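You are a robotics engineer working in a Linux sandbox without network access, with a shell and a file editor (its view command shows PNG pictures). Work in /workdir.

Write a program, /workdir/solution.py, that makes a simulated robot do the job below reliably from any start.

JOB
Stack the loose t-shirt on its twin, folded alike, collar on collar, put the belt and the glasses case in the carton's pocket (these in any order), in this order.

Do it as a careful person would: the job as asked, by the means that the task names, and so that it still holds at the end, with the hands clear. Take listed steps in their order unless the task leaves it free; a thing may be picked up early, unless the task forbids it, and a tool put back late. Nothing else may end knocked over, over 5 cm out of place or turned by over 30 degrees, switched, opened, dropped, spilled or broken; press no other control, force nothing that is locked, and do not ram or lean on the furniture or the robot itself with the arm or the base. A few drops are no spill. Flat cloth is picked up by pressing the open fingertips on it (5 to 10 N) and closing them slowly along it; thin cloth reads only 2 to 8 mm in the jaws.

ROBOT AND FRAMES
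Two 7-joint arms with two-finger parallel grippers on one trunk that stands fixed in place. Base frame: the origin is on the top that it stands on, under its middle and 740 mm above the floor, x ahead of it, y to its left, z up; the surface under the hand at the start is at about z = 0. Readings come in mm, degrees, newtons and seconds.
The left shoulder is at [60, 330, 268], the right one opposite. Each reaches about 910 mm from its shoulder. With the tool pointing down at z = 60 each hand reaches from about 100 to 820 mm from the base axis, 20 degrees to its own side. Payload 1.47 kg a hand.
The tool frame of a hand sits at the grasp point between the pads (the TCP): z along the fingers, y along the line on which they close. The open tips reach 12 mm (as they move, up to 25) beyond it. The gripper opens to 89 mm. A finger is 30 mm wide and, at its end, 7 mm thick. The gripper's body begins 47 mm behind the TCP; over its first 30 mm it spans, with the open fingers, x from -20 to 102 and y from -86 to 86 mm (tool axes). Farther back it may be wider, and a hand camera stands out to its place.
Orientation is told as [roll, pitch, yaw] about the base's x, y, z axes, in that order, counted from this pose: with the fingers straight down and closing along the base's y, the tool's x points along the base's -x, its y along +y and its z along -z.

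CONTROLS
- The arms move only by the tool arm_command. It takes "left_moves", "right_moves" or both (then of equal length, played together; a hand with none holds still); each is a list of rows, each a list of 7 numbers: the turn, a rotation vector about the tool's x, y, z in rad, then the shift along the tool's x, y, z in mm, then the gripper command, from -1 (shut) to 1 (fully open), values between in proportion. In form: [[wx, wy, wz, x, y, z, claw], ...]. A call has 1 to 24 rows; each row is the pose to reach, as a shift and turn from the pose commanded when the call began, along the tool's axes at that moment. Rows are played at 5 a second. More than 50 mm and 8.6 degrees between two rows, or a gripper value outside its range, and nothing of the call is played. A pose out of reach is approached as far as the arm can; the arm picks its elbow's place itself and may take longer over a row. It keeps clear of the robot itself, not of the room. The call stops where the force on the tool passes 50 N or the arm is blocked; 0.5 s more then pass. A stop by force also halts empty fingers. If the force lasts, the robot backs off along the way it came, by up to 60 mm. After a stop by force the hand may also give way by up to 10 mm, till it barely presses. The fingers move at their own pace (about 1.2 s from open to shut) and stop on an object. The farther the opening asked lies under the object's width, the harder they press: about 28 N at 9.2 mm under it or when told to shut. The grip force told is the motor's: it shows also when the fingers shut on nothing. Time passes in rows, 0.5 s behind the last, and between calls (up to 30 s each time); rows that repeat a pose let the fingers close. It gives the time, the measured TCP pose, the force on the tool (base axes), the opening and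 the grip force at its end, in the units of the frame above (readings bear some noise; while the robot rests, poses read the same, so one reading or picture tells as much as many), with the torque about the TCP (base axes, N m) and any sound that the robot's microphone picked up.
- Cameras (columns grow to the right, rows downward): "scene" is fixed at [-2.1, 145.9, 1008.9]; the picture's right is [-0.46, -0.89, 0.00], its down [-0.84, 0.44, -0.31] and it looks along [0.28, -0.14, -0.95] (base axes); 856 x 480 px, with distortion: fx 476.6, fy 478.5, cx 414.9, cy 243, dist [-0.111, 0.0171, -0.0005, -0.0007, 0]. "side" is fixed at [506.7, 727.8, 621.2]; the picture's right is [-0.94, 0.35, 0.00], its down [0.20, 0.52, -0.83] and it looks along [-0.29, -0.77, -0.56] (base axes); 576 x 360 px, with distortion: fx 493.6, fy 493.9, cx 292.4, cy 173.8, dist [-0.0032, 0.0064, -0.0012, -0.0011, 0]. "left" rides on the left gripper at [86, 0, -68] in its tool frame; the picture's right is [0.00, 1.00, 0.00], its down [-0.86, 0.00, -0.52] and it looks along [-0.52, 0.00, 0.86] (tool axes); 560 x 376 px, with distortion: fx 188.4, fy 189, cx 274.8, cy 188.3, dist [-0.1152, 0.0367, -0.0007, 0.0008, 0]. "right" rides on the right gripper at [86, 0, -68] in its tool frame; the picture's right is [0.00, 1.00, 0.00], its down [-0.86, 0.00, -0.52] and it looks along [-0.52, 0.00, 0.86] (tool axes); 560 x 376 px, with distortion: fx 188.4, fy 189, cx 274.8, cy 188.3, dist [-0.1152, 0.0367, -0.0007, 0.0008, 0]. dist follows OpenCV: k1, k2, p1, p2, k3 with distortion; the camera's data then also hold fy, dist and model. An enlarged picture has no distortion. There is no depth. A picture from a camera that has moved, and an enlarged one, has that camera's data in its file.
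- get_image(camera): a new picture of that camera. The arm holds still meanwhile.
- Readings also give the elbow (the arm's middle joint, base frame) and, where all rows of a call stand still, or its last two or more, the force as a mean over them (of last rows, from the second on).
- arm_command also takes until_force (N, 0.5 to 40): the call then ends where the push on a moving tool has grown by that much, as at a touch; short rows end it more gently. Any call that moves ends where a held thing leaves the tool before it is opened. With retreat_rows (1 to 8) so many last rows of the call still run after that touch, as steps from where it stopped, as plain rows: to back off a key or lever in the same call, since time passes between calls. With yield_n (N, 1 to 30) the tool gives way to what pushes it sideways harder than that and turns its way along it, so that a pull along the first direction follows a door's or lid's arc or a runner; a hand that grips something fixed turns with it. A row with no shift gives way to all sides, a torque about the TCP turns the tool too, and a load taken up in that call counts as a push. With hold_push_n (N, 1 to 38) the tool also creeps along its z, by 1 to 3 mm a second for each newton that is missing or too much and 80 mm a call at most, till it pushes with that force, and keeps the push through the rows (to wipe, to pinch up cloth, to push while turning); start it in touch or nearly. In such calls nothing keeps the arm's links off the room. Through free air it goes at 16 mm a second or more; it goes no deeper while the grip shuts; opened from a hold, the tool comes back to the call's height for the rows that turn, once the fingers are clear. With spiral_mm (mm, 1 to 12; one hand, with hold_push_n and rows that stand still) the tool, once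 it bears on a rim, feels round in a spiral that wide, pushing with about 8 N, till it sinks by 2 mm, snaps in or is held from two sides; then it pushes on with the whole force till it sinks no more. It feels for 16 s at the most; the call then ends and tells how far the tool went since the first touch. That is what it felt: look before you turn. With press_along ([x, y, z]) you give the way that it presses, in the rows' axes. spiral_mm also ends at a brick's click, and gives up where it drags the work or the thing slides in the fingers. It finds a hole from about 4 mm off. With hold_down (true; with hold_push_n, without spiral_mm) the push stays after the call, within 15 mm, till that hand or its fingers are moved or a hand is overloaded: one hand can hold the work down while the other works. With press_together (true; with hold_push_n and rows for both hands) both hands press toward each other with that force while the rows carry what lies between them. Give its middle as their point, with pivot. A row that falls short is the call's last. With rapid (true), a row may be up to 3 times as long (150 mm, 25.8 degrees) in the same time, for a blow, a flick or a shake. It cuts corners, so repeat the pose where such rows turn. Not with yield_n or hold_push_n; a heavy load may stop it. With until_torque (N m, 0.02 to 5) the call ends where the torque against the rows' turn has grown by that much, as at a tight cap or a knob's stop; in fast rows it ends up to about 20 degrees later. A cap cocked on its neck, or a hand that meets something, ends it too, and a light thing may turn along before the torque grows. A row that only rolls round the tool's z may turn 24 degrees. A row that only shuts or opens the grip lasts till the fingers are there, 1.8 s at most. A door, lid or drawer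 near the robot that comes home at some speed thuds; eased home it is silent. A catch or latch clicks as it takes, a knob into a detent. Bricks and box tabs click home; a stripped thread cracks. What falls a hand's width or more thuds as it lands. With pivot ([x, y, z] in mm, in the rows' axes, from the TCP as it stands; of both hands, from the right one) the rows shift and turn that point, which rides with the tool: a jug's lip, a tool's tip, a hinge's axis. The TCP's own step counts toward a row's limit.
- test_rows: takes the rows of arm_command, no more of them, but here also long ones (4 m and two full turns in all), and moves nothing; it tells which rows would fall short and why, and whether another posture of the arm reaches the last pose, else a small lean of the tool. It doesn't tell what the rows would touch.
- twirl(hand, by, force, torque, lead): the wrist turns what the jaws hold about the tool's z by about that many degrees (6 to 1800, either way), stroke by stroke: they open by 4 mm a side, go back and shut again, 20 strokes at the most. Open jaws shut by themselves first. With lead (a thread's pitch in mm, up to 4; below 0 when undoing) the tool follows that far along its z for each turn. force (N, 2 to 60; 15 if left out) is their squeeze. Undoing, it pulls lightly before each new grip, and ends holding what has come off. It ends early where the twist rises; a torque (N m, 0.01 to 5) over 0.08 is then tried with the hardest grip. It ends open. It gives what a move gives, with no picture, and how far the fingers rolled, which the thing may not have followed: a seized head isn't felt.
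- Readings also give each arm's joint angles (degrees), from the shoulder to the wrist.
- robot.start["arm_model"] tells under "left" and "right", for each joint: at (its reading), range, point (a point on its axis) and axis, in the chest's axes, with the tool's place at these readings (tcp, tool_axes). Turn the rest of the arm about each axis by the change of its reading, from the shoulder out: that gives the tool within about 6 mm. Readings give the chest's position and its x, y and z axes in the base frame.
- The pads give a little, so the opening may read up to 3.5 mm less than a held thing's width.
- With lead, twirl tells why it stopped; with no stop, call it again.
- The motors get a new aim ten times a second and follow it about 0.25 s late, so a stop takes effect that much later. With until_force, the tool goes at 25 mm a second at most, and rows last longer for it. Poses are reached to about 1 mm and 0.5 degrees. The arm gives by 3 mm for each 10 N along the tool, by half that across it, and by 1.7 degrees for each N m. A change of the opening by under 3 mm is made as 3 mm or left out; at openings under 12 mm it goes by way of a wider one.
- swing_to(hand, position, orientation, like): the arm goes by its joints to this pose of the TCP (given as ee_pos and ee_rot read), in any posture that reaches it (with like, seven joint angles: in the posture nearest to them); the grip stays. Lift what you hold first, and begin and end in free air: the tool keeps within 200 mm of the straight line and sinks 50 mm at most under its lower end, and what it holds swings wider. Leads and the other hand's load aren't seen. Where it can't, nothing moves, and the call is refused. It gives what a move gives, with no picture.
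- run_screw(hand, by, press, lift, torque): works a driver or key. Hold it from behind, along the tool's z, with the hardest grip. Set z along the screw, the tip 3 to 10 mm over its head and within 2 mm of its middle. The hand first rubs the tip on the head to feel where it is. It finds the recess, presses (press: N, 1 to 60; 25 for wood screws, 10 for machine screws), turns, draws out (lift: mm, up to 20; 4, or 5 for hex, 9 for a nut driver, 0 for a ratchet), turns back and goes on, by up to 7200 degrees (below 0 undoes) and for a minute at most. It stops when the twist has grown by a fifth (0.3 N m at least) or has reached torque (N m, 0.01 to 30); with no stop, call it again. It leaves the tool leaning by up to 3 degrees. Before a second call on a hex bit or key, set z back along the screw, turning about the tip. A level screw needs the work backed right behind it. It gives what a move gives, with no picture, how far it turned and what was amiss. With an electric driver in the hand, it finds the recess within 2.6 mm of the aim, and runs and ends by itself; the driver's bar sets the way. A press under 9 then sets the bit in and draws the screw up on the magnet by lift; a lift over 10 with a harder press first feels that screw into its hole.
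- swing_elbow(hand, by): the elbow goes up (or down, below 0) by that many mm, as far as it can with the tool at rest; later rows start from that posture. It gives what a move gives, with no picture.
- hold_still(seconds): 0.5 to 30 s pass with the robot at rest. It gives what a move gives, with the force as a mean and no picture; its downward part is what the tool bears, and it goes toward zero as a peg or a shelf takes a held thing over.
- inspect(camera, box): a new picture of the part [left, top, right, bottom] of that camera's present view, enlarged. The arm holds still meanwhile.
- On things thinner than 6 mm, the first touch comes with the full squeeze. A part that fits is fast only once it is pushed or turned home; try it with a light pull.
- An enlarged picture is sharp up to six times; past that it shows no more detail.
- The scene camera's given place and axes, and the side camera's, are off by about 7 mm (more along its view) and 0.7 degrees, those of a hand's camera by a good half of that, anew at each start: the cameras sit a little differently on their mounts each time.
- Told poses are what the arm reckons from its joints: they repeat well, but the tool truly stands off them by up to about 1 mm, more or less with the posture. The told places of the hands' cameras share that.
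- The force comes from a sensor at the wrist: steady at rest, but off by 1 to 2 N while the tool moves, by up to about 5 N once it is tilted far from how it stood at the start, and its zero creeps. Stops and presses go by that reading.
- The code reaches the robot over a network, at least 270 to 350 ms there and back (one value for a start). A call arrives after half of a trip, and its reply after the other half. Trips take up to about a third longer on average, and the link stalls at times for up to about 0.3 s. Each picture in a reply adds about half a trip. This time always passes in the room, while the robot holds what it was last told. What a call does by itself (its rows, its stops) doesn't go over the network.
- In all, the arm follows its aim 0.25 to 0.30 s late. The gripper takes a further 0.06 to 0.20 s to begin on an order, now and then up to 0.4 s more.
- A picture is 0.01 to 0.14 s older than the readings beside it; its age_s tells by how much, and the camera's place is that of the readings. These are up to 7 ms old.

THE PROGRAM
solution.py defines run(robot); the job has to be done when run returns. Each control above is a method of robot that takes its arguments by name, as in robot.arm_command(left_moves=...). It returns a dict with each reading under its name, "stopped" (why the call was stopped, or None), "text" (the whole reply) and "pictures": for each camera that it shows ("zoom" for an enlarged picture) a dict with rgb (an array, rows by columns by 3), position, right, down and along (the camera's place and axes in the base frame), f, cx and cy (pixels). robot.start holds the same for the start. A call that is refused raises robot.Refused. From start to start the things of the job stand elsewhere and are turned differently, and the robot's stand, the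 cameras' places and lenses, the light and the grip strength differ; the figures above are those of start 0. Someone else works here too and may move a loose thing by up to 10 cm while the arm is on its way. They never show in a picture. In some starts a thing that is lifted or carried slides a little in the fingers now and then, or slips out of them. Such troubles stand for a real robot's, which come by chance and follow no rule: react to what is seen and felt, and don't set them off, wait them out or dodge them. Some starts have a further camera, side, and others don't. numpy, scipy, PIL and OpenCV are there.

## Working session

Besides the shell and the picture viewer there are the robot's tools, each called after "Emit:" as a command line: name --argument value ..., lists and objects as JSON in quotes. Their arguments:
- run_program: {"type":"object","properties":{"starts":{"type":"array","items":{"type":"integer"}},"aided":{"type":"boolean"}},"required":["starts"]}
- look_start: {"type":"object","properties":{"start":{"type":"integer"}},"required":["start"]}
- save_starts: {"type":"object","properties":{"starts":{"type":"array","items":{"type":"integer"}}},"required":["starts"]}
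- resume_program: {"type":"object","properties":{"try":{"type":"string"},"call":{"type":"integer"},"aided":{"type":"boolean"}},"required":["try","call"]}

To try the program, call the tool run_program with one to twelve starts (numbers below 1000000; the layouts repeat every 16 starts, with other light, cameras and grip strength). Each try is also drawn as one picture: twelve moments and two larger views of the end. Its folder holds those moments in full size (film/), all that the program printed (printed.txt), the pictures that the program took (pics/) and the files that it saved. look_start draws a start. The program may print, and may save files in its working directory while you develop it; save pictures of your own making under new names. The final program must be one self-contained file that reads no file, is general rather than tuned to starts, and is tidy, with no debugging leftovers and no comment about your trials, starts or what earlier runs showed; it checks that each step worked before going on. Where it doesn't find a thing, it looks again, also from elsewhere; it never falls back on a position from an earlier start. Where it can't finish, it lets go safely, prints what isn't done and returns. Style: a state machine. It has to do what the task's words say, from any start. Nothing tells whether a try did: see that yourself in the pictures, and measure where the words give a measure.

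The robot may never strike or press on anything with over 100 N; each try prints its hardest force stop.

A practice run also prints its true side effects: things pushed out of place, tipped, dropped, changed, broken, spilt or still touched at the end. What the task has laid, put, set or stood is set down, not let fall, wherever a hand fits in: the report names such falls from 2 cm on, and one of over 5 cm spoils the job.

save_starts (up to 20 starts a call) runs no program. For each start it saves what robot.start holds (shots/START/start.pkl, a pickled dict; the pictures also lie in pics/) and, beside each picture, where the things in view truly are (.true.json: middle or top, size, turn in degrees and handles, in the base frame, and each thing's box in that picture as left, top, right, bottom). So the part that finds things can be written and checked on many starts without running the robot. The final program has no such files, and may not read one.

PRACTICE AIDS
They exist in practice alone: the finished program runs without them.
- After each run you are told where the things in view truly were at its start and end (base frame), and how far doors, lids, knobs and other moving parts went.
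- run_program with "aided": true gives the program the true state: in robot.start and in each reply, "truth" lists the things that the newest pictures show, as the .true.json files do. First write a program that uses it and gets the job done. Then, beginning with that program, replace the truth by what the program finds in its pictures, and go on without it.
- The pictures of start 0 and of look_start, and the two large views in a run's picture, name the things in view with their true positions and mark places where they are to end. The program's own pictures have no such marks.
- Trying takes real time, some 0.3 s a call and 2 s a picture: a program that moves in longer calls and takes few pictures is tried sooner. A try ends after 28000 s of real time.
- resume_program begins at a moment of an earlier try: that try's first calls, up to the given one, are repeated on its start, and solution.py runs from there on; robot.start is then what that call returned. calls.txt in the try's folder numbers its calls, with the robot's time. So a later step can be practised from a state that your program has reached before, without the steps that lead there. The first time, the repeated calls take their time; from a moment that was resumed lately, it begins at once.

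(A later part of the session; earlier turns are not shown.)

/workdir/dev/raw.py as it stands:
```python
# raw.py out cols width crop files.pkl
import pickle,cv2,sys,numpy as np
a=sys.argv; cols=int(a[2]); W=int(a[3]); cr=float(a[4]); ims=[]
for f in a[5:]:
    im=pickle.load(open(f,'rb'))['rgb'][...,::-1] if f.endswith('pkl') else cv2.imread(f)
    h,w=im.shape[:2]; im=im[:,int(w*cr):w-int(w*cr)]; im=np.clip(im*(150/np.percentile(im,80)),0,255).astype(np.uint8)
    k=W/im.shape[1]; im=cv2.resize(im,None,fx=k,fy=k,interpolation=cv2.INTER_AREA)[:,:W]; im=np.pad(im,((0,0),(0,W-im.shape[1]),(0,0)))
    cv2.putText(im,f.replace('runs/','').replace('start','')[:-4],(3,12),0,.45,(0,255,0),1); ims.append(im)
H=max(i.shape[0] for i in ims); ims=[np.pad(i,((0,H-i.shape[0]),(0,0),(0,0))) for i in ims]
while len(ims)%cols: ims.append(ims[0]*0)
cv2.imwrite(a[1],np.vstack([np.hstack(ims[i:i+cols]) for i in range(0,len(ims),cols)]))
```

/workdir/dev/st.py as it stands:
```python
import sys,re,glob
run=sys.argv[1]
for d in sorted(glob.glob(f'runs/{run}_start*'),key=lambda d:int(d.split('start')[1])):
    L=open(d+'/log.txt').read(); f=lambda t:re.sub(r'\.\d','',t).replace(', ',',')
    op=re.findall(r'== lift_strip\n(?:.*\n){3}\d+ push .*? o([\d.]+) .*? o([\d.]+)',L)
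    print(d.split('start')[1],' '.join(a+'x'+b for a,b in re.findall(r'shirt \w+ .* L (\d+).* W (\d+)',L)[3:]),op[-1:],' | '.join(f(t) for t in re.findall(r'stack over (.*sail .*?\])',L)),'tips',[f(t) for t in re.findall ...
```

Emit:
run_program --starts '[384,385,386,387,388,389,390,391,392,397,398,399]'

```text
start 384: the program ran to its end; ended at 365 s after 161 calls; force stops 0; side effects: none; picture: runs/032_start384/film.png
truly, at the start (base frame, mm): yellow t-shirt middle [536.0, -81.0, 30.0], its own corners (two of the hem, then the upper outer ends) [[505.0, -103.0, 7.0], [533.0, -100.0, 1.0], [609.0, -153.0, 1.0], [488.0, 11.0, 1.0]], the middle of its top edge [573.0, -47.0, 1.0], 21% lying open; belt middle [129.0, 42.0, 13.0], turned -114.0 degrees; carton's pocket top [446.0, 108.0, 4.0], turned -88.0 degrees; glasses case middle [225.0, 121.0, 18.0], turned 17.0 degrees; returns carton middle [441.0, 227.0, 23.0], turned -88.0 degrees; folded yellow t-shirt middle [437.0, 269.0, 14.0], turned -88.0 degrees
truly, at the end (base frame, mm): yellow t-shirt middle [432.0, 274.0, 38.0], its own corners (two of the hem, then the upper outer ends) [[513.0, 293.0, 46.0], [519.0, 263.0, 36.0], [491.0, 250.0, 36.0], [473.0, 325.0, 40.0]], the middle of its top edge [537.0, 276.0, 26.0], 26% lying open; belt middle [370.0, 106.0, 17.0], turned -82.0 degrees; carton's pocket top [446.0, 108.0, 4.0], turned -88.0 degrees; glasses case middle [497.0, 110.0, 22.0], turned 92.0 degrees; little bottle middle [324.0, -497.0, 39.0], turned -45.0 degrees; little bottle middle [456.0, -501.0, 39.0], turned -120.0 degrees; soap middle [390.0, -525.0, 28.0], turned -82.0 degrees; nail brush middle [324.0, -565.0, 35.0], turned -96.0 degrees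; little bottle middle [456.0, -565.0, 39.0], turned -95.0 degrees; scrap tray middle [378.0, 517.0, 20.0], turned -90.0 degrees; soap middle [390.0, -605.0, 28.0], turned -96.0 degrees; little bottle middle [456.0, -629.0, 39.0], turned -70.0 degrees; gift box middle [338.0, -565.0, 17.0], turned 0.0 degrees; blue roller middle [398.0, 654.0, 40.0], turned -90.0 degrees; folded yellow t-shirt middle [438.0, 269.0, 14.0], turned -88.0 degrees; returns carton middle [441.0, 227.0, 23.0], turned -88.0 degrees

start 385: the program ran to its end; ended at 419 s after 183 calls; force stops 0; side effects: none; picture: runs/032_start385/film.png
truly, at the start (base frame, mm): yellow t-shirt middle [431.0, 84.0, 30.0], its own corners (two of the hem, then the upper outer ends) [[404.0, 58.0, 8.0], [431.0, 65.0, 1.0], [514.0, 22.0, 1.0], [372.0, 169.0, 1.0]], the middle of its top edge [463.0, 123.0, 1.0], 22% lying open; belt middle [192.0, 356.0, 13.0], turned -164.0 degrees; carton's pocket top [463.0, 307.0, 4.0], turned -92.0 degrees; glasses case middle [210.0, 522.0, 18.0], turned 22.0 degrees; thumb nut middle [311.0, 985.0, 70.0], turned -90.0 degrees
truly, at the end (base frame, mm): yellow t-shirt middle [460.0, 475.0, 37.0], its own corners (two of the hem, then the upper outer ends) [[541.0, 477.0, 42.0], [536.0, 449.0, 33.0], [498.0, 428.0, 37.0], [498.0, 534.0, 36.0]], the middle of its top edge [571.0, 473.0, 26.0], 26% lying open; belt middle [392.0, 313.0, 17.0], turned 75.0 degrees; carton's pocket top [463.0, 309.0, 4.0], turned -91.0 degrees; glasses case middle [517.0, 309.0, 22.0], turned -92.0 degrees; little bottle middle [456.0, -429.0, 39.0], turned -70.0 degrees; soap middle [390.0, -405.0, 28.0], turned -96.0 degrees; nail brush middle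 [324.0, -365.0, 35.0], turned -96.0 degrees; little bottle middle [456.0, -365.0, 39.0], turned -95.0 degrees; folded yellow t-shirt middle [465.0, 472.0, 14.0], turned -91.0 degrees; returns carton middle [465.0, 428.0, 23.0], turned -91.0 degrees; soap middle [390.0, -325.0, 28.0], turned -82.0 degrees; little bottle middle [324.0, -297.0, 39.0], turned -45.0 degrees; little bottle middle [456.0, -301.0, 39.0], turned -120.0 degrees; gift box middle [338.0, -365.0, 17.0], turned 0.0 degrees; pink towel middle [338.0, -646.0, 4.0], its own corners [[188.0, -502.0, 3.0], [196.0, -780.0, 7.0], [487.0, -793.0, 3.0], [487.0, -497.0, 3.0]], 97% lying open; scrap tray middle [378.0, 717.0, 20.0], turned -90.0 degrees

start 386: the program ran to its end; ended at 360 s after 162 calls; force stops 0; side effects: none; picture: runs/032_start386/film.png
truly, at the start (base frame, mm): yellow t-shirt middle [463.0, -113.0, 30.0], its own corners (two of the hem, then the upper outer ends) [[428.0, -128.0, 7.0], [455.0, -131.0, 1.0], [516.0, -202.0, 1.0], [440.0, -12.0, 1.0]], the middle of its top edge [507.0, -90.0, 1.0], 21% lying open; belt middle [243.0, 125.0, 13.0], turned -174.0 degrees; carton's pocket top [433.0, 116.0, 4.0], turned -90.0 degrees; glasses case middle [176.0, 239.0, 18.0], turned 157.0 degrees; returns carton middle [433.0, 235.0, 23.0], turned -90.0 degrees; folded yellow t-shirt middle [431.0, 277.0, 14.0], turned -91.0 degrees; scrap tray middle [378.0, 517.0, 20.0], turned -90.0 degrees
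truly, at the end (base frame, mm): yellow t-shirt middle [420.0, 278.0, 37.0], its own corners (two of the hem, then the upper outer ends) [[497.0, 296.0, 34.0], [496.0, 228.0, 29.0], [436.0, 240.0, 39.0], [459.0, 340.0, 39.0]], the middle of its top edge [538.0, 273.0, 26.0], 29% lying open; belt middle [359.0, 115.0, 17.0], turned 96.0 degrees; carton's pocket top [433.0, 116.0, 4.0], turned -90.0 degrees; glasses case middle [490.0, 116.0, 22.0], turned -90.0 degrees; little bottle middle [324.0, -497.0, 39.0], turned -45.0 degrees; little bottle middle [456.0, -501.0, 39.0], turned -120.0 degrees; soap middle [390.0, -525.0, 28.0], turned -82.0 degrees; nail brush middle [324.0, -565.0, 35.0], turned -96.0 degrees; little bottle middle [456.0, -565.0, 39.0], turned -95.0 degrees; scrap tray middle [378.0, 517.0, 20.0], turned -90.0 degrees; soap middle [390.0, -605.0, 28.0], turned -96.0 degrees; little bottle middle [456.0, -629.0, 39.0], turned -70.0 degrees; gift box middle [338.0, -565.0, 17.0], turned 0.0 degrees; folded yellow t-shirt middle [432.0, 277.0, 14.0], turned -91.0 degrees; blue roller middle [398.0, 654.0, 40.0], turned -90.0 degrees; returns carton middle [433.0, 235.0, 23.0], turned -90.0 degrees

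start 387: the program ran to its end; ended at 377 s after 164 calls; force stops 0; side effects: none; picture: runs/032_start387/film.png
truly, at the start (base frame, mm): yellow t-shirt middle [456.0, -105.0, 30.0], its own corners (two of the hem, then the upper outer ends) [[419.0, -113.0, 7.0], [446.0, -121.0, 1.0], [495.0, -200.0, 1.0], [448.0, -1.0, 1.0]], the middle of its top edge [503.0, -88.0, 1.0], 21% lying open; belt middle [217.0, 68.0, 13.0], turned 11.0 degrees; carton's pocket top [457.0, 115.0, 4.0], turned -91.0 degrees; glasses case middle [80.0, 150.0, 18.0], turned -31.0 degrees; returns carton middle [460.0, 234.0, 23.0], turned -91.0 degrees; folded yellow t-shirt middle [458.0, 277.0, 14.0], turned -92.0 degrees; scrap tray middle [328.0, 517.0, 20.0], turned -90.0 degrees
truly, at the end (base frame, mm): yellow t-shirt middle [455.0, 279.0, 37.0], its own corners (two of the hem, then the upper outer ends) [[544.0, 308.0, 36.0], [536.0, 235.0, 31.0], [506.0, 255.0, 32.0], [511.0, 338.0, 37.0]], the middle of its top edge [568.0, 278.0, 26.0], 29% lying open; belt middle [384.0, 118.0, 17.0], turned -20.0 degrees; carton's pocket top [457.0, 115.0, 4.0], turned -91.0 degrees; glasses case middle [511.0, 113.0, 22.0], turned -91.0 degrees; little bottle middle [406.0, -501.0, 39.0], turned -120.0 degrees; soap middle [340.0, -525.0, 28.0], turned -82.0 degrees; little bottle middle [406.0, -565.0, 39.0], turned -95.0 degrees; little bottle middle [274.0, -497.0, 39.0], turned -45.0 degrees; nail brush middle [274.0, -565.0, 35.0], turned -96.0 degrees; scrap tray middle [328.0, 517.0, 20.0], turned -90.0 degrees; soap middle [340.0, -605.0, 28.0], turned -96.0 degrees; little bottle middle [406.0, -629.0, 39.0], turned -70.0 degrees; blue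 roller middle [348.0, 654.0, 40.0], turned -90.0 degrees; folded yellow t-shirt middle [459.0, 277.0, 14.0], turned -92.0 degrees; gift box middle [288.0, -565.0, 17.0], turned 0.0 degrees; returns carton middle [460.0, 234.0, 23.0], turned -91.0 degrees

start 388: the program ran to its end; ended at 364 s after 161 calls; force stops 0; side effects: none; picture: runs/032_start388/film.png
truly, at the start (base frame, mm): yellow t-shirt middle [518.0, -103.0, 30.0], its own corners (two of the hem, then the upper outer ends) [[482.0, -115.0, 8.0], [510.0, -120.0, 1.0], [567.0, -193.0, 1.0], [500.0, 0.0, 1.0]], the middle of its top edge [563.0, -81.0, 2.0], 21% lying open; belt middle [139.0, 177.0, 13.0], turned -34.0 degrees; carton's pocket top [453.0, 116.0, 4.0], turned -92.0 degrees; glasses case middle [231.0, 173.0, 18.0], turned 179.0 degrees; returns carton middle [457.0, 235.0, 23.0], turned -92.0 degrees; folded yellow t-shirt middle [456.0, 278.0, 14.0], turned -92.0 degrees; little bottle middle [456.0, -501.0, 39.0], turned -120.0 degrees
truly, at the end (base frame, mm): yellow t-shirt middle [448.0, 283.0, 37.0], its own corners (two of the hem, then the upper outer ends) [[544.0, 317.0, 37.0], [524.0, 232.0, 30.0], [454.0, 284.0, 33.0], [486.0, 323.0, 37.0]], the middle of its top edge [565.0, 271.0, 26.0], 28% lying open; belt middle [382.0, 120.0, 17.0], turned -67.0 degrees; carton's pocket top [456.0, 116.0, 4.0], turned -92.0 degrees; glasses case middle [510.0, 115.0, 22.0], turned -92.0 degrees; little bottle middle [324.0, -497.0, 39.0], turned -45.0 degrees; little bottle middle [456.0, -501.0, 39.0], turned -120.0 degrees; soap middle [390.0, -525.0, 28.0], turned -82.0 degrees; nail brush middle [324.0, -565.0, 35.0], turned -96.0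 degrees; little bottle middle [456.0, -565.0, 39.0], turned -95.0 degrees; scrap tray middle [378.0, 517.0, 20.0], turned -90.0 degrees; soap middle [390.0, -605.0, 28.0], turned -96.0 degrees; little bottle middle [456.0, -629.0, 39.0], turned -70.0 degrees; gift box middle [338.0, -565.0, 17.0], turned 0.0 degrees; blue roller middle [398.0, 654.0, 40.0], turned -90.0 degrees; folded yellow t-shirt middle [460.0, 277.0, 14.0], turned -93.0 degrees; returns carton middle [460.0, 234.0, 23.0], turned -92.0 degrees

start 389: the program ran to its end; ended at 379 s after 161 calls; force stops 0; side effects: none; picture: runs/032_start389/film.png
truly, at the start (base frame, mm): yellow t-shirt middle [488.0, -113.0, 30.0], its own corners (two of the hem, then the upper outer ends) [[454.0, -129.0, 7.0], [481.0, -131.0, 1.0], [545.0, -199.0, 1.0], [461.0, -13.0, 1.0]], the middle of its top edge [531.0, -88.0, 1.0], 21% lying open; belt middle [227.0, 73.0, 13.0], turned -96.0 degrees; carton's pocket top [431.0, 110.0, 4.0], turned -92.0 degrees; glasses case middle [173.0, 235.0, 18.0], turned 42.0 degrees; folded yellow t-shirt middle [435.0, 272.0, 14.0], turned -93.0 degrees; returns carton middle [436.0, 229.0, 23.0], turned -92.0 degrees
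truly, at the end (base frame, mm): yellow t-shirt middle [436.0, 277.0, 38.0], its own corners (two of the hem, then the upper outer ends) [[515.0, 291.0, 34.0], [514.0, 243.0, 29.0], [468.0, 283.0, 33.0], [499.0, 328.0, 35.0]], the middle of its top edge [554.0, 278.0, 25.0], 29% lying open; belt middle [359.0, 114.0, 17.0], turned -158.0 degrees; carton's pocket top [433.0, 110.0, 4.0], turned -92.0 degrees; glasses case middle [487.0, 109.0, 22.0], turned 89.0 degrees; little bottle middle [324.0, -497.0, 39.0], turned -45.0 degrees; little bottle middle [456.0, -501.0, 39.0], turned -120.0 degrees; soap middle [390.0, -525.0, 28.0], turned -82.0 degrees; nail brush middle [324.0, -565.0, 35.0], turned -96.0 degrees; little bottle middle [456.0, -565.0, 39.0], turned -95.0 degrees; scrap tray middle [378.0, 517.0, 20.0], turned -90.0 degrees; soap middle [390.0, -605.0, 28.0], turned -96.0 degrees; little bottle middle [456.0, -629.0, 39.0], turned -70.0 degrees; gift box middle [338.0, -565.0, 17.0], turned 0.0 degrees; blue roller middle [398.0, 654.0, 40.0], turned -90.0 degrees; folded yellow t-shirt middle [439.0, 271.0, 14.0], turned -93.0 degrees; returns carton middle [438.0, 229.0, 23.0], turned -92.0 degrees

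start 390: the program ran to its end; ended at 372 s after 161 calls; force stops 0; side effects: none; picture: runs/032_start390/film.png
truly, at the start (base frame, mm): yellow t-shirt middle [490.0, -109.0, 30.0], its own corners (two of the hem, then the upper outer ends) [[452.0, -110.0, 8.0], [476.0, -123.0, 1.0], [510.0, -210.0, 1.0], [502.0, -5.0, 1.0]], the middle of its top edge [539.0, -101.0, 1.0], 21% lying open; belt middle [187.0, 109.0, 13.0], turned -90.0 degrees; carton's pocket top [436.0, 104.0, 4.0], turned -89.0 degrees; glasses case middle [186.0, 244.0, 18.0], turned -31.0 degrees; folded yellow t-shirt middle [431.0, 266.0, 14.0], turned -89.0 degrees; returns carton middle [434.0, 223.0, 23.0], turned -89.0 degrees; scrap tray middle [378.0, 517.0, 20.0], turned -90.0 degrees
truly, at the end (base frame, mm): yellow t-shirt middle [425.0, 273.0, 37.0], its own corners (two of the hem, then the upper outer ends) [[511.0, 293.0, 34.0], [508.0, 240.0, 32.0], [467.0, 231.0, 34.0], [469.0, 320.0, 38.0]], the middle of its top edge [536.0, 272.0, 26.0], 27% lying open; belt middle [359.0, 107.0, 17.0], turned -118.0 degrees; carton's pocket top [436.0, 104.0, 4.0], turned -89.0 degrees; glasses case middle [483.0, 108.0, 22.0], turned 91.0 degrees; little bottle middle [324.0, -497.0, 39.0], turned -45.0 degrees; little bottle middle [456.0, -501.0, 39.0], turned -120.0 degrees; soap middle [390.0, -525.0, 28.0], turned -82.0 degrees; nail brush middle [324.0, -565.0, 35.0], turned -96.0 degrees; little bottle middle [456.0, -565.0, 39.0], turned -95.0 degrees; scrap tray middle [378.0, 517.0, 20.0], turned -90.0 degrees; soap middle [390.0, -605.0, 28.0], turned -96.0 degrees; little bottle middle [456.0, -629.0, 39.0], turned -70.0 degrees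; gift box middle [338.0, -565.0, 17.0], turned 0.0 degrees; blue roller middle [398.0, 654.0, 40.0], turned -90.0 degrees; folded yellow t-shirt middle [432.0, 266.0, 14.0], turned -89.0 degrees; returns carton middle [434.0, 223.0, 23.0], turned -89.0 degrees

start 391: the program ran to its end; ended at 368 s after 162 calls; force stops 0; side effects: none; picture: runs/032_start391/film.png
truly, at the start (base frame, mm): yellow t-shirt middle [506.0, -123.0, 30.0], its own corners (two of the hem, then the upper outer ends) [[470.0, -133.0, 8.0], [496.0, -139.0, 1.0], [550.0, -216.0, 1.0], [494.0, -19.0, 1.0]], the middle of its top edge [552.0, -104.0, 1.0], 22% lying open; belt middle [176.0, 89.0, 13.0], turned 110.0 degrees; carton's pocket top [507.0, 114.0, 4.0], turned -86.0 degrees; glasses case middle [225.0, 294.0, 18.0], turned 164.0 degrees; folded yellow t-shirt middle [494.0, 275.0, 14.0], turned -87.0 degrees; returns carton middle [500.0, 233.0, 23.0], turned -86.0 degrees; scrap tray middle [378.0, 517.0, 20.0], turned -90.0 degrees
truly, at the end (base frame, mm): yellow t-shirt middle [487.0, 276.0, 36.0], its own corners (two of the hem, then the upper outer ends) [[579.0, 288.0, 37.0], [572.0, 228.0, 28.0], [523.0, 245.0, 38.0], [543.0, 376.0, 25.0]], the middle of its top edge [603.0, 288.0, 27.0], 29% lying open; belt middle [431.0, 111.0, 17.0], turned 83.0 degrees; carton's pocket top [509.0, 114.0, 4.0], turned -87.0 degrees; glasses case middle [558.0, 117.0, 22.0], turned 93.0 degrees; little bottle middle [324.0, -497.0, 39.0], turned -45.0 degrees; little bottle middle [456.0, -501.0, 39.0], turned -120.0 degrees; soap middle [390.0, -525.0, 28.0], turned -82.0 degrees; nail brush middle [324.0, -565.0, 35.0], turned -96.0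 degrees; little bottle middle [456.0, -565.0, 39.0], turned -95.0 degrees; scrap tray middle [378.0, 517.0, 20.0], turned -90.0 degrees; soap middle [390.0, -605.0, 28.0], turned -96.0 degrees; little bottle middle [456.0, -629.0, 39.0], turned -70.0 degrees; gift box middle [338.0, -565.0, 17.0], turned 0.0 degrees; blue roller middle [398.0, 654.0, 40.0], turned -90.0 degrees; folded yellow t-shirt middle [498.0, 276.0, 14.0], turned -87.0 degrees; blue roller middle [398.0, 706.0, 40.0], turned -90.0 degrees

start 392: the program ran to its end; ended at 426 s after 188 calls; force stops 0; side effects: none; picture: runs/032_start392/film.png
truly, at the start (base frame, mm): yellow t-shirt middle [521.0, 205.0, 30.0], its own corners (two of the hem, then the upper outer ends) [[494.0, 179.0, 8.0], [521.0, 186.0, 1.0], [604.0, 145.0, 1.0], [460.0, 290.0, 1.0]], the middle of its top edge [552.0, 244.0, 1.0], 21% lying open; belt middle [140.0, 600.0, 13.0], turned 1.0 degrees; carton's pocket top [424.0, 409.0, 4.0], turned -91.0 degrees; glasses case middle [180.0, 440.0, 18.0], turned -99.0 degrees; little bottle middle [324.0, -197.0, 39.0], turned -45.0 degrees; little bottle middle [456.0, -201.0, 39.0], turned -120.0 degrees; soap middle [390.0, -225.0, 28.0], turned -82.0 degrees; scrap tray middle [378.0, 817.0, 20.0], turned -90.0 degrees; nail brush middle [324.0, -265.0, 35.0], turned -96.0 degrees; little bottle middle [456.0, -265.0, 39.0], turned -95.0 degrees
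truly, at the end (base frame, mm): yellow t-shirt middle [423.0, 579.0, 38.0], its own corners (two of the hem, then the upper outer ends) [[512.0, 586.0, 37.0], [487.0, 597.0, 39.0], [459.0, 534.0, 37.0], [469.0, 609.0, 35.0]], the middle of its top edge [531.0, 581.0, 26.0], 26% lying open; belt middle [351.0, 418.0, 17.0], turned -150.0 degrees; carton's pocket top [427.0, 413.0, 4.0], turned -90.0 degrees; glasses case middle [477.0, 415.0, 22.0], turned -90.0 degrees; returns carton middle [427.0, 532.0, 23.0], turned -90.0 degrees; little bottle middle [456.0, -329.0, 39.0], turned -70.0 degrees; pink towel middle [339.0, -546.0, 4.0], its own corners [[188.0, -402.0, 3.0], [196.0, -680.0, 7.0], [487.0, -693.0, 3.0], [487.0, -397.0, 3.0]], 97% lying open; soap middle [390.0, -305.0, 28.0], turned -96.0 degrees; folded yellow t-shirt middle [426.0, 576.0, 14.0], turned -91.0 degrees; nail brush middle [324.0, -265.0, 35.0], turned -96.0 degrees; little bottle middle [456.0, -265.0, 39.0], turned -95.0 degrees; soap middle [390.0, -225.0, 28.0], turned -82.0 degrees; gift box middle [338.0, -265.0, 17.0], turned 0.0 degrees; little bottle middle [324.0, -197.0, 39.0], turned -45.0 degrees; little bottle middle [456.0, -201.0, 39.0], turned -120.0 degrees

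start 397: the program ran to its end; ended at 367 s after 163 calls; force stops 0; side effects: none; picture: runs/032_start397/film.png
truly, at the start (base frame, mm): yellow t-shirt middle [459.0, -116.0, 30.0], its own corners (two of the hem, then the upper outer ends) [[425.0, -133.0, 8.0], [452.0, -135.0, 1.0], [519.0, -200.0, 1.0], [426.0, -17.0, 1.0]], the middle of its top edge [500.0, -89.0, 1.0], 21% lying open; belt middle [101.0, 72.0, 13.0], turned -163.0 degrees; carton's pocket top [421.0, 106.0, 4.0], turned -92.0 degrees; glasses case middle [88.0, 187.0, 18.0], turned -106.0 degrees; folded yellow t-shirt middle [424.0, 268.0, 14.0], turned -93.0 degrees; returns carton middle [425.0, 225.0, 23.0], turned -92.0 degrees; scrap tray middle [328.0, 517.0, 20.0], turned -90.0 degrees
truly, at the end (base frame, mm): yellow t-shirt middle [418.0, 271.0, 37.0], its own corners (two of the hem, then the upper outer ends) [[501.0, 281.0, 35.0], [498.0, 240.0, 35.0], [442.0, 206.0, 38.0], [471.0, 337.0, 42.0]], the middle of its top edge [531.0, 263.0, 26.0], 27% lying open; belt middle [347.0, 105.0, 17.0], turned 105.0 degrees; carton's pocket top [421.0, 106.0, 4.0], turned -92.0 degrees; glasses case middle [479.0, 103.0, 22.0], turned -92.0 degrees; little bottle middle [406.0, -501.0, 39.0], turned -120.0 degrees; soap middle [340.0, -525.0, 28.0], turned -82.0 degrees; little bottle middle [406.0, -565.0, 39.0], turned -95.0 degrees; little bottle middle [274.0, -497.0, 39.0], turned -45.0 degrees; nail brush middle [274.0, -565.0, 35.0], turned -96.0 degrees; soap middle [340.0, -605.0, 28.0], turned -96.0 degrees; scrap tray middle [328.0, 517.0, 20.0], turned -90.0 degrees; little bottle middle [406.0, -629.0, 39.0], turned -70.0 degrees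; folded yellow t-shirt middle [425.0, 268.0, 14.0], turned -93.0 degrees; blue roller middle [348.0, 654.0, 40.0], turned -90.0 degrees; gift box middle [288.0, -565.0, 17.0], turned 0.0 degrees; returns carton middle [425.0, 225.0, 23.0], turned -92.0 degrees

start 398: the program ran to its end; ended at 405 s after 183 calls; force stops 0; side effects: none; picture: runs/032_start398/film.png
truly, at the start (base frame, mm): yellow t-shirt middle [467.0, -48.0, 30.0], its own corners (two of the hem, then the upper outer ends) [[431.0, -60.0, 7.0], [459.0, -65.0, 1.0], [516.0, -138.0, 1.0], [449.0, 55.0, 1.0]], the middle of its top edge [512.0, -26.0, 1.0], 22% lying open; belt middle [172.0, 134.0, 13.0], turned -139.0 degrees; carton's pocket top [503.0, 161.0, 4.0], turned -86.0 degrees; glasses case middle [257.0, 268.0, 18.0], turned -42.0 degrees; folded yellow t-shirt middle [489.0, 322.0, 14.0], turned -86.0 degrees; returns carton middle [495.0, 279.0, 23.0], turned -86.0 degrees; scrap tray middle [378.0, 567.0, 20.0], turned -90.0 degrees
truly, at the end (base frame, mm): yellow t-shirt middle [480.0, 322.0, 38.0], its own corners (two of the hem, then the upper outer ends) [[576.0, 357.0, 34.0], [560.0, 319.0, 42.0], [505.0, 285.0, 41.0], [510.0, 366.0, 33.0]], the middle of its top edge [589.0, 330.0, 26.0], 26% lying open; belt middle [435.0, 155.0, 17.0], turned -165.0 degrees; carton's pocket top [505.0, 162.0, 4.0], turned -86.0 degrees; glasses case middle [563.0, 165.0, 22.0], turned -86.0 degrees; little bottle middle [324.0, -447.0, 39.0], turned -45.0 degrees; soap middle [390.0, -475.0, 28.0], turned -82.0 degrees; nail brush middle [324.0, -515.0, 35.0], turned -96.0 degrees; little bottle middle [456.0, -451.0, 39.0], turned -120.0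 degrees; little bottle middle [456.0, -515.0, 39.0], turned -95.0 degrees; soap middle [390.0, -555.0, 28.0], turned -96.0 degrees; little bottle middle [456.0, -579.0, 39.0], turned -70.0 degrees; gift box middle [338.0, -515.0, 17.0], turned 0.0 degrees; scrap tray middle [378.0, 567.0, 20.0], turned -90.0 degrees; folded yellow t-shirt middle [492.0, 323.0, 14.0], turned -86.0 degrees; returns carton middle [496.0, 280.0, 23.0], turned -86.0 degrees; blue roller middle [398.0, 704.0, 40.0], turned -90.0 degrees

start 399: the program ran to its end; ended at 359 s after 161 calls; force stops 0; side effects: none; picture: runs/032_start399/film.png
truly, at the start (base frame, mm): yellow t-shirt middle [487.0, -119.0, 30.0], its own corners (two of the hem, then the upper outer ends) [[456.0, -142.0, 8.0], [484.0, -138.0, 1.0], [561.0, -191.0, 1.0], [439.0, -27.0, 1.0]], the middle of its top edge [523.0, -85.0, 1.0], 21% lying open; belt middle [221.0, 90.0, 13.0], turned 105.0 degrees; carton's pocket top [431.0, 114.0, 4.0], turned -93.0 degrees; glasses case middle [89.0, 192.0, 18.0], turned 180.0 degrees; folded yellow t-shirt middle [437.0, 276.0, 14.0], turned -94.0 degrees; returns carton middle [437.0, 233.0, 23.0], turned -93.0 degrees; scrap tray middle [378.0, 517.0, 20.0], turned -90.0 degrees
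truly, at the end (base frame, mm): yellow t-shirt middle [433.0, 280.0, 37.0], its own corners (two of the hem, then the upper outer ends) [[517.0, 302.0, 35.0], [511.0, 232.0, 29.0], [488.0, 231.0, 37.0], [477.0, 317.0, 34.0]], the middle of its top edge [548.0, 274.0, 26.0], 28% lying open; belt middle [362.0, 118.0, 17.0], turned 72.0 degrees; carton's pocket top [431.0, 114.0, 4.0], turned -93.0 degrees; glasses case middle [489.0, 111.0, 22.0], turned -93.0 degrees; little bottle middle [324.0, -497.0, 39.0], turned -45.0 degrees; little bottle middle [456.0, -501.0, 39.0], turned -120.0 degrees; soap middle [390.0, -525.0, 28.0], turned -82.0 degrees; nail brush middle [324.0, -565.0, 35.0], turned -96.0 degrees; little bottle middle [456.0, -565.0, 39.0], turned -95.0 degrees; scrap tray middle [378.0, 517.0, 20.0], turned -90.0 degrees; soap middle [390.0, -605.0, 28.0], turned -96.0 degrees; little bottle middle [456.0, -629.0, 39.0], turned -70.0 degrees; gift box middle [338.0, -565.0, 17.0], turned 0.0 degrees; folded yellow t-shirt middle [438.0, 276.0, 14.0], turned -94.0 degrees; blue roller middle [398.0, 654.0, 40.0], turned -90.0 degrees; returns carton middle [437.0, 233.0, 23.0], turned -93.0 degrees
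```

```bash
cd /workdir; python3 dev/pile.py 032; python3 dev/st.py 032; grep "^landing" runs/032*/log.txt
```

```text
032_start384 twin [218. 180.] front,left,back,right [ 4 -1  0 -1] tips [111.   4.] sail [-16.   6.] rise 127.0
032_start385 twin [220. 182.] front,left,back,right [10  0  7 -4] tips [118.   2.] sail [-8.  9.] rise 127.0
032_start386 twin [218. 181.] front,left,back,right [9 4 6 4] tips [117.  -7.] sail [-3. -1.] rise 120.0
032_start387 twin [220. 182.] front,left,back,right [10  6  4  2] tips [119.   3.] sail [-4.  4.] rise 123.0
032_start388 twin [218. 181.] front,left,back,right [ 9 10  8  3] tips [116.  -4.] sail [-7.  3.] rise 123.0
032_start389 twin [218. 181.] front,left,back,right [19  8  1  3] tips [123.  12.] sail [2. 5.] rise 122.0
032_start390 twin [219. 181.] front,left,back,right [ 7  5  2 -2] tips [114.   1.] sail [-11.   7.] rise 125.0
032_start391 twin [219. 181.] front,left,back,right [7 5 5 9] tips [113.   4.] sail [-8.  2.] rise 121.0
032_start392 twin [221. 182.] front,left,back,right [ 6  4 -5  2] tips [115.   5.] sail [-7. -0.] rise 123.0
032_start397 twin [220. 183.] front,left,back,right [10  0  3 -1] tips [118.  -7.] sail [-8.  0.] rise 126.0
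032_start398 twin [222. 183.] front,left,back,right [ 0 -3  8 -3] tips [111.   0.] sail [-20.   6.] rise 131.0
032_start399 twin [221. 183.] front,left,back,right [11  5  3  0] tips [121.   2.] sail [-3.  2.] rise 125.0
[  8.6   3.6   3.5   1.1 116.4   1.3  -7.9   3.6] [4.2 3.5 3.4 3.5 3.8 5.1 5.6 2.9]
384 435x259 435x183 [] [[3,1],[-1,-1]] sail [3,7] | [[4,-0],[0,-0]] sail [3,5] tips ['[111,4]'] top 
385 437x251 434x176 435x177 [] [[5,-1],[2,-4]] sail [7,10] | [[9,0],[6,-3]] sail [10,9] tips ['[118,1]'] top 
386 428x263 432x179 [] [[7,4],[11,3]] sail [13,0] | [[9,3],[5,4]] sail [15,-0] tips ['[117,-6]'] top 
387 436x257 436x179 [] [[7,8],[-0,1]] sail [13,5] | [[9,6],[4,2]] sail [15,3] tips ['[119,2]'] top 
388 434x257 432x176 [] [[8,13],[2,2]] sail [13,5] | [[9,9],[8,2]] sail [12,3] tips ['[116,-4]'] top 
389 434x257 432x172 [] [[17,5],[-6,5]] sail [21,5] | [[18,8],[1,3]] sail [20,4] tips ['[123,12]'] top 
390 441x250 437x182 [] [[2,4],[1,-1]] sail [8,8] | [[7,4],[2,-1]] sail [7,6] tips ['[114,0]'] top 
391 432x256 435x182 [] [[6,4],[1,8]] sail [11,4] | [[7,4],[4,9]] sail [10,2] tips ['[112,4]'] top 
392 428x244 432x180 432x180 [] [[3,-1],[-2,1]] sail [8,3] | [[6,3],[-4,2]] sail [11,-0] tips ['[115,4]'] top 
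397 434x256 433x177 [] [[5,0],[0,-2]] sail [10,0] | [[9,-0],[2,-1]] sail [10,0] tips ['[117,-7]'] top 
398 430x259 435x176 434x176 [] [[-1,-3],[5,-2]] sail [-4,8] | [[0,-2],[7,-3]] sail [-1,5] tips ['[110,0]'] top 
399 436x255 432x180 [] [[10,7],[0,-0]] sail [13,4] | [[11,4],[2,0]] sail [15,2] tips ['[121,2]'] top 
runs/032_start384/log.txt:landing 9.5
runs/032_start385/log.txt:landing 6.4
runs/032_start386/log.txt:landing 8.5
runs/032_start387/log.txt:landing 11.3
runs/032_start388/log.txt:landing 8.4
runs/032_start389/log.txt:landing 7.2
runs/032_start390/log.txt:landing 10.6
runs/032_start391/log.txt:landing 11.4
runs/032_start392/log.txt:landing 27.3
runs/032_start392/log.txt:landing 13.9
runs/032_start397/log.txt:landing 4.8
runs/032_start398/log.txt:landing 5.6
runs/032_start399/log.txt:landing 7.9
```

```bash
cd /workdir; python3 dev/raw.py /tmp/a.png 6 300 0.2 $(for d in runs/032_start*; do ls $d/p*check_stack.pkl|tail -1; done); ls runs | tail -15; wc -l dev/core.py dev/see.py dev/job.py
```

```text
031_start377
031_start378
031_start379
032_start384
032_start385
032_start386
032_start387
032_start388
032_start389
032_start390
032_start391
032_start392
032_start397
032_start398
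032_start399
  317 dev/core.py
  125 dev/see.py
  760 dev/job.py
 1202 total
```

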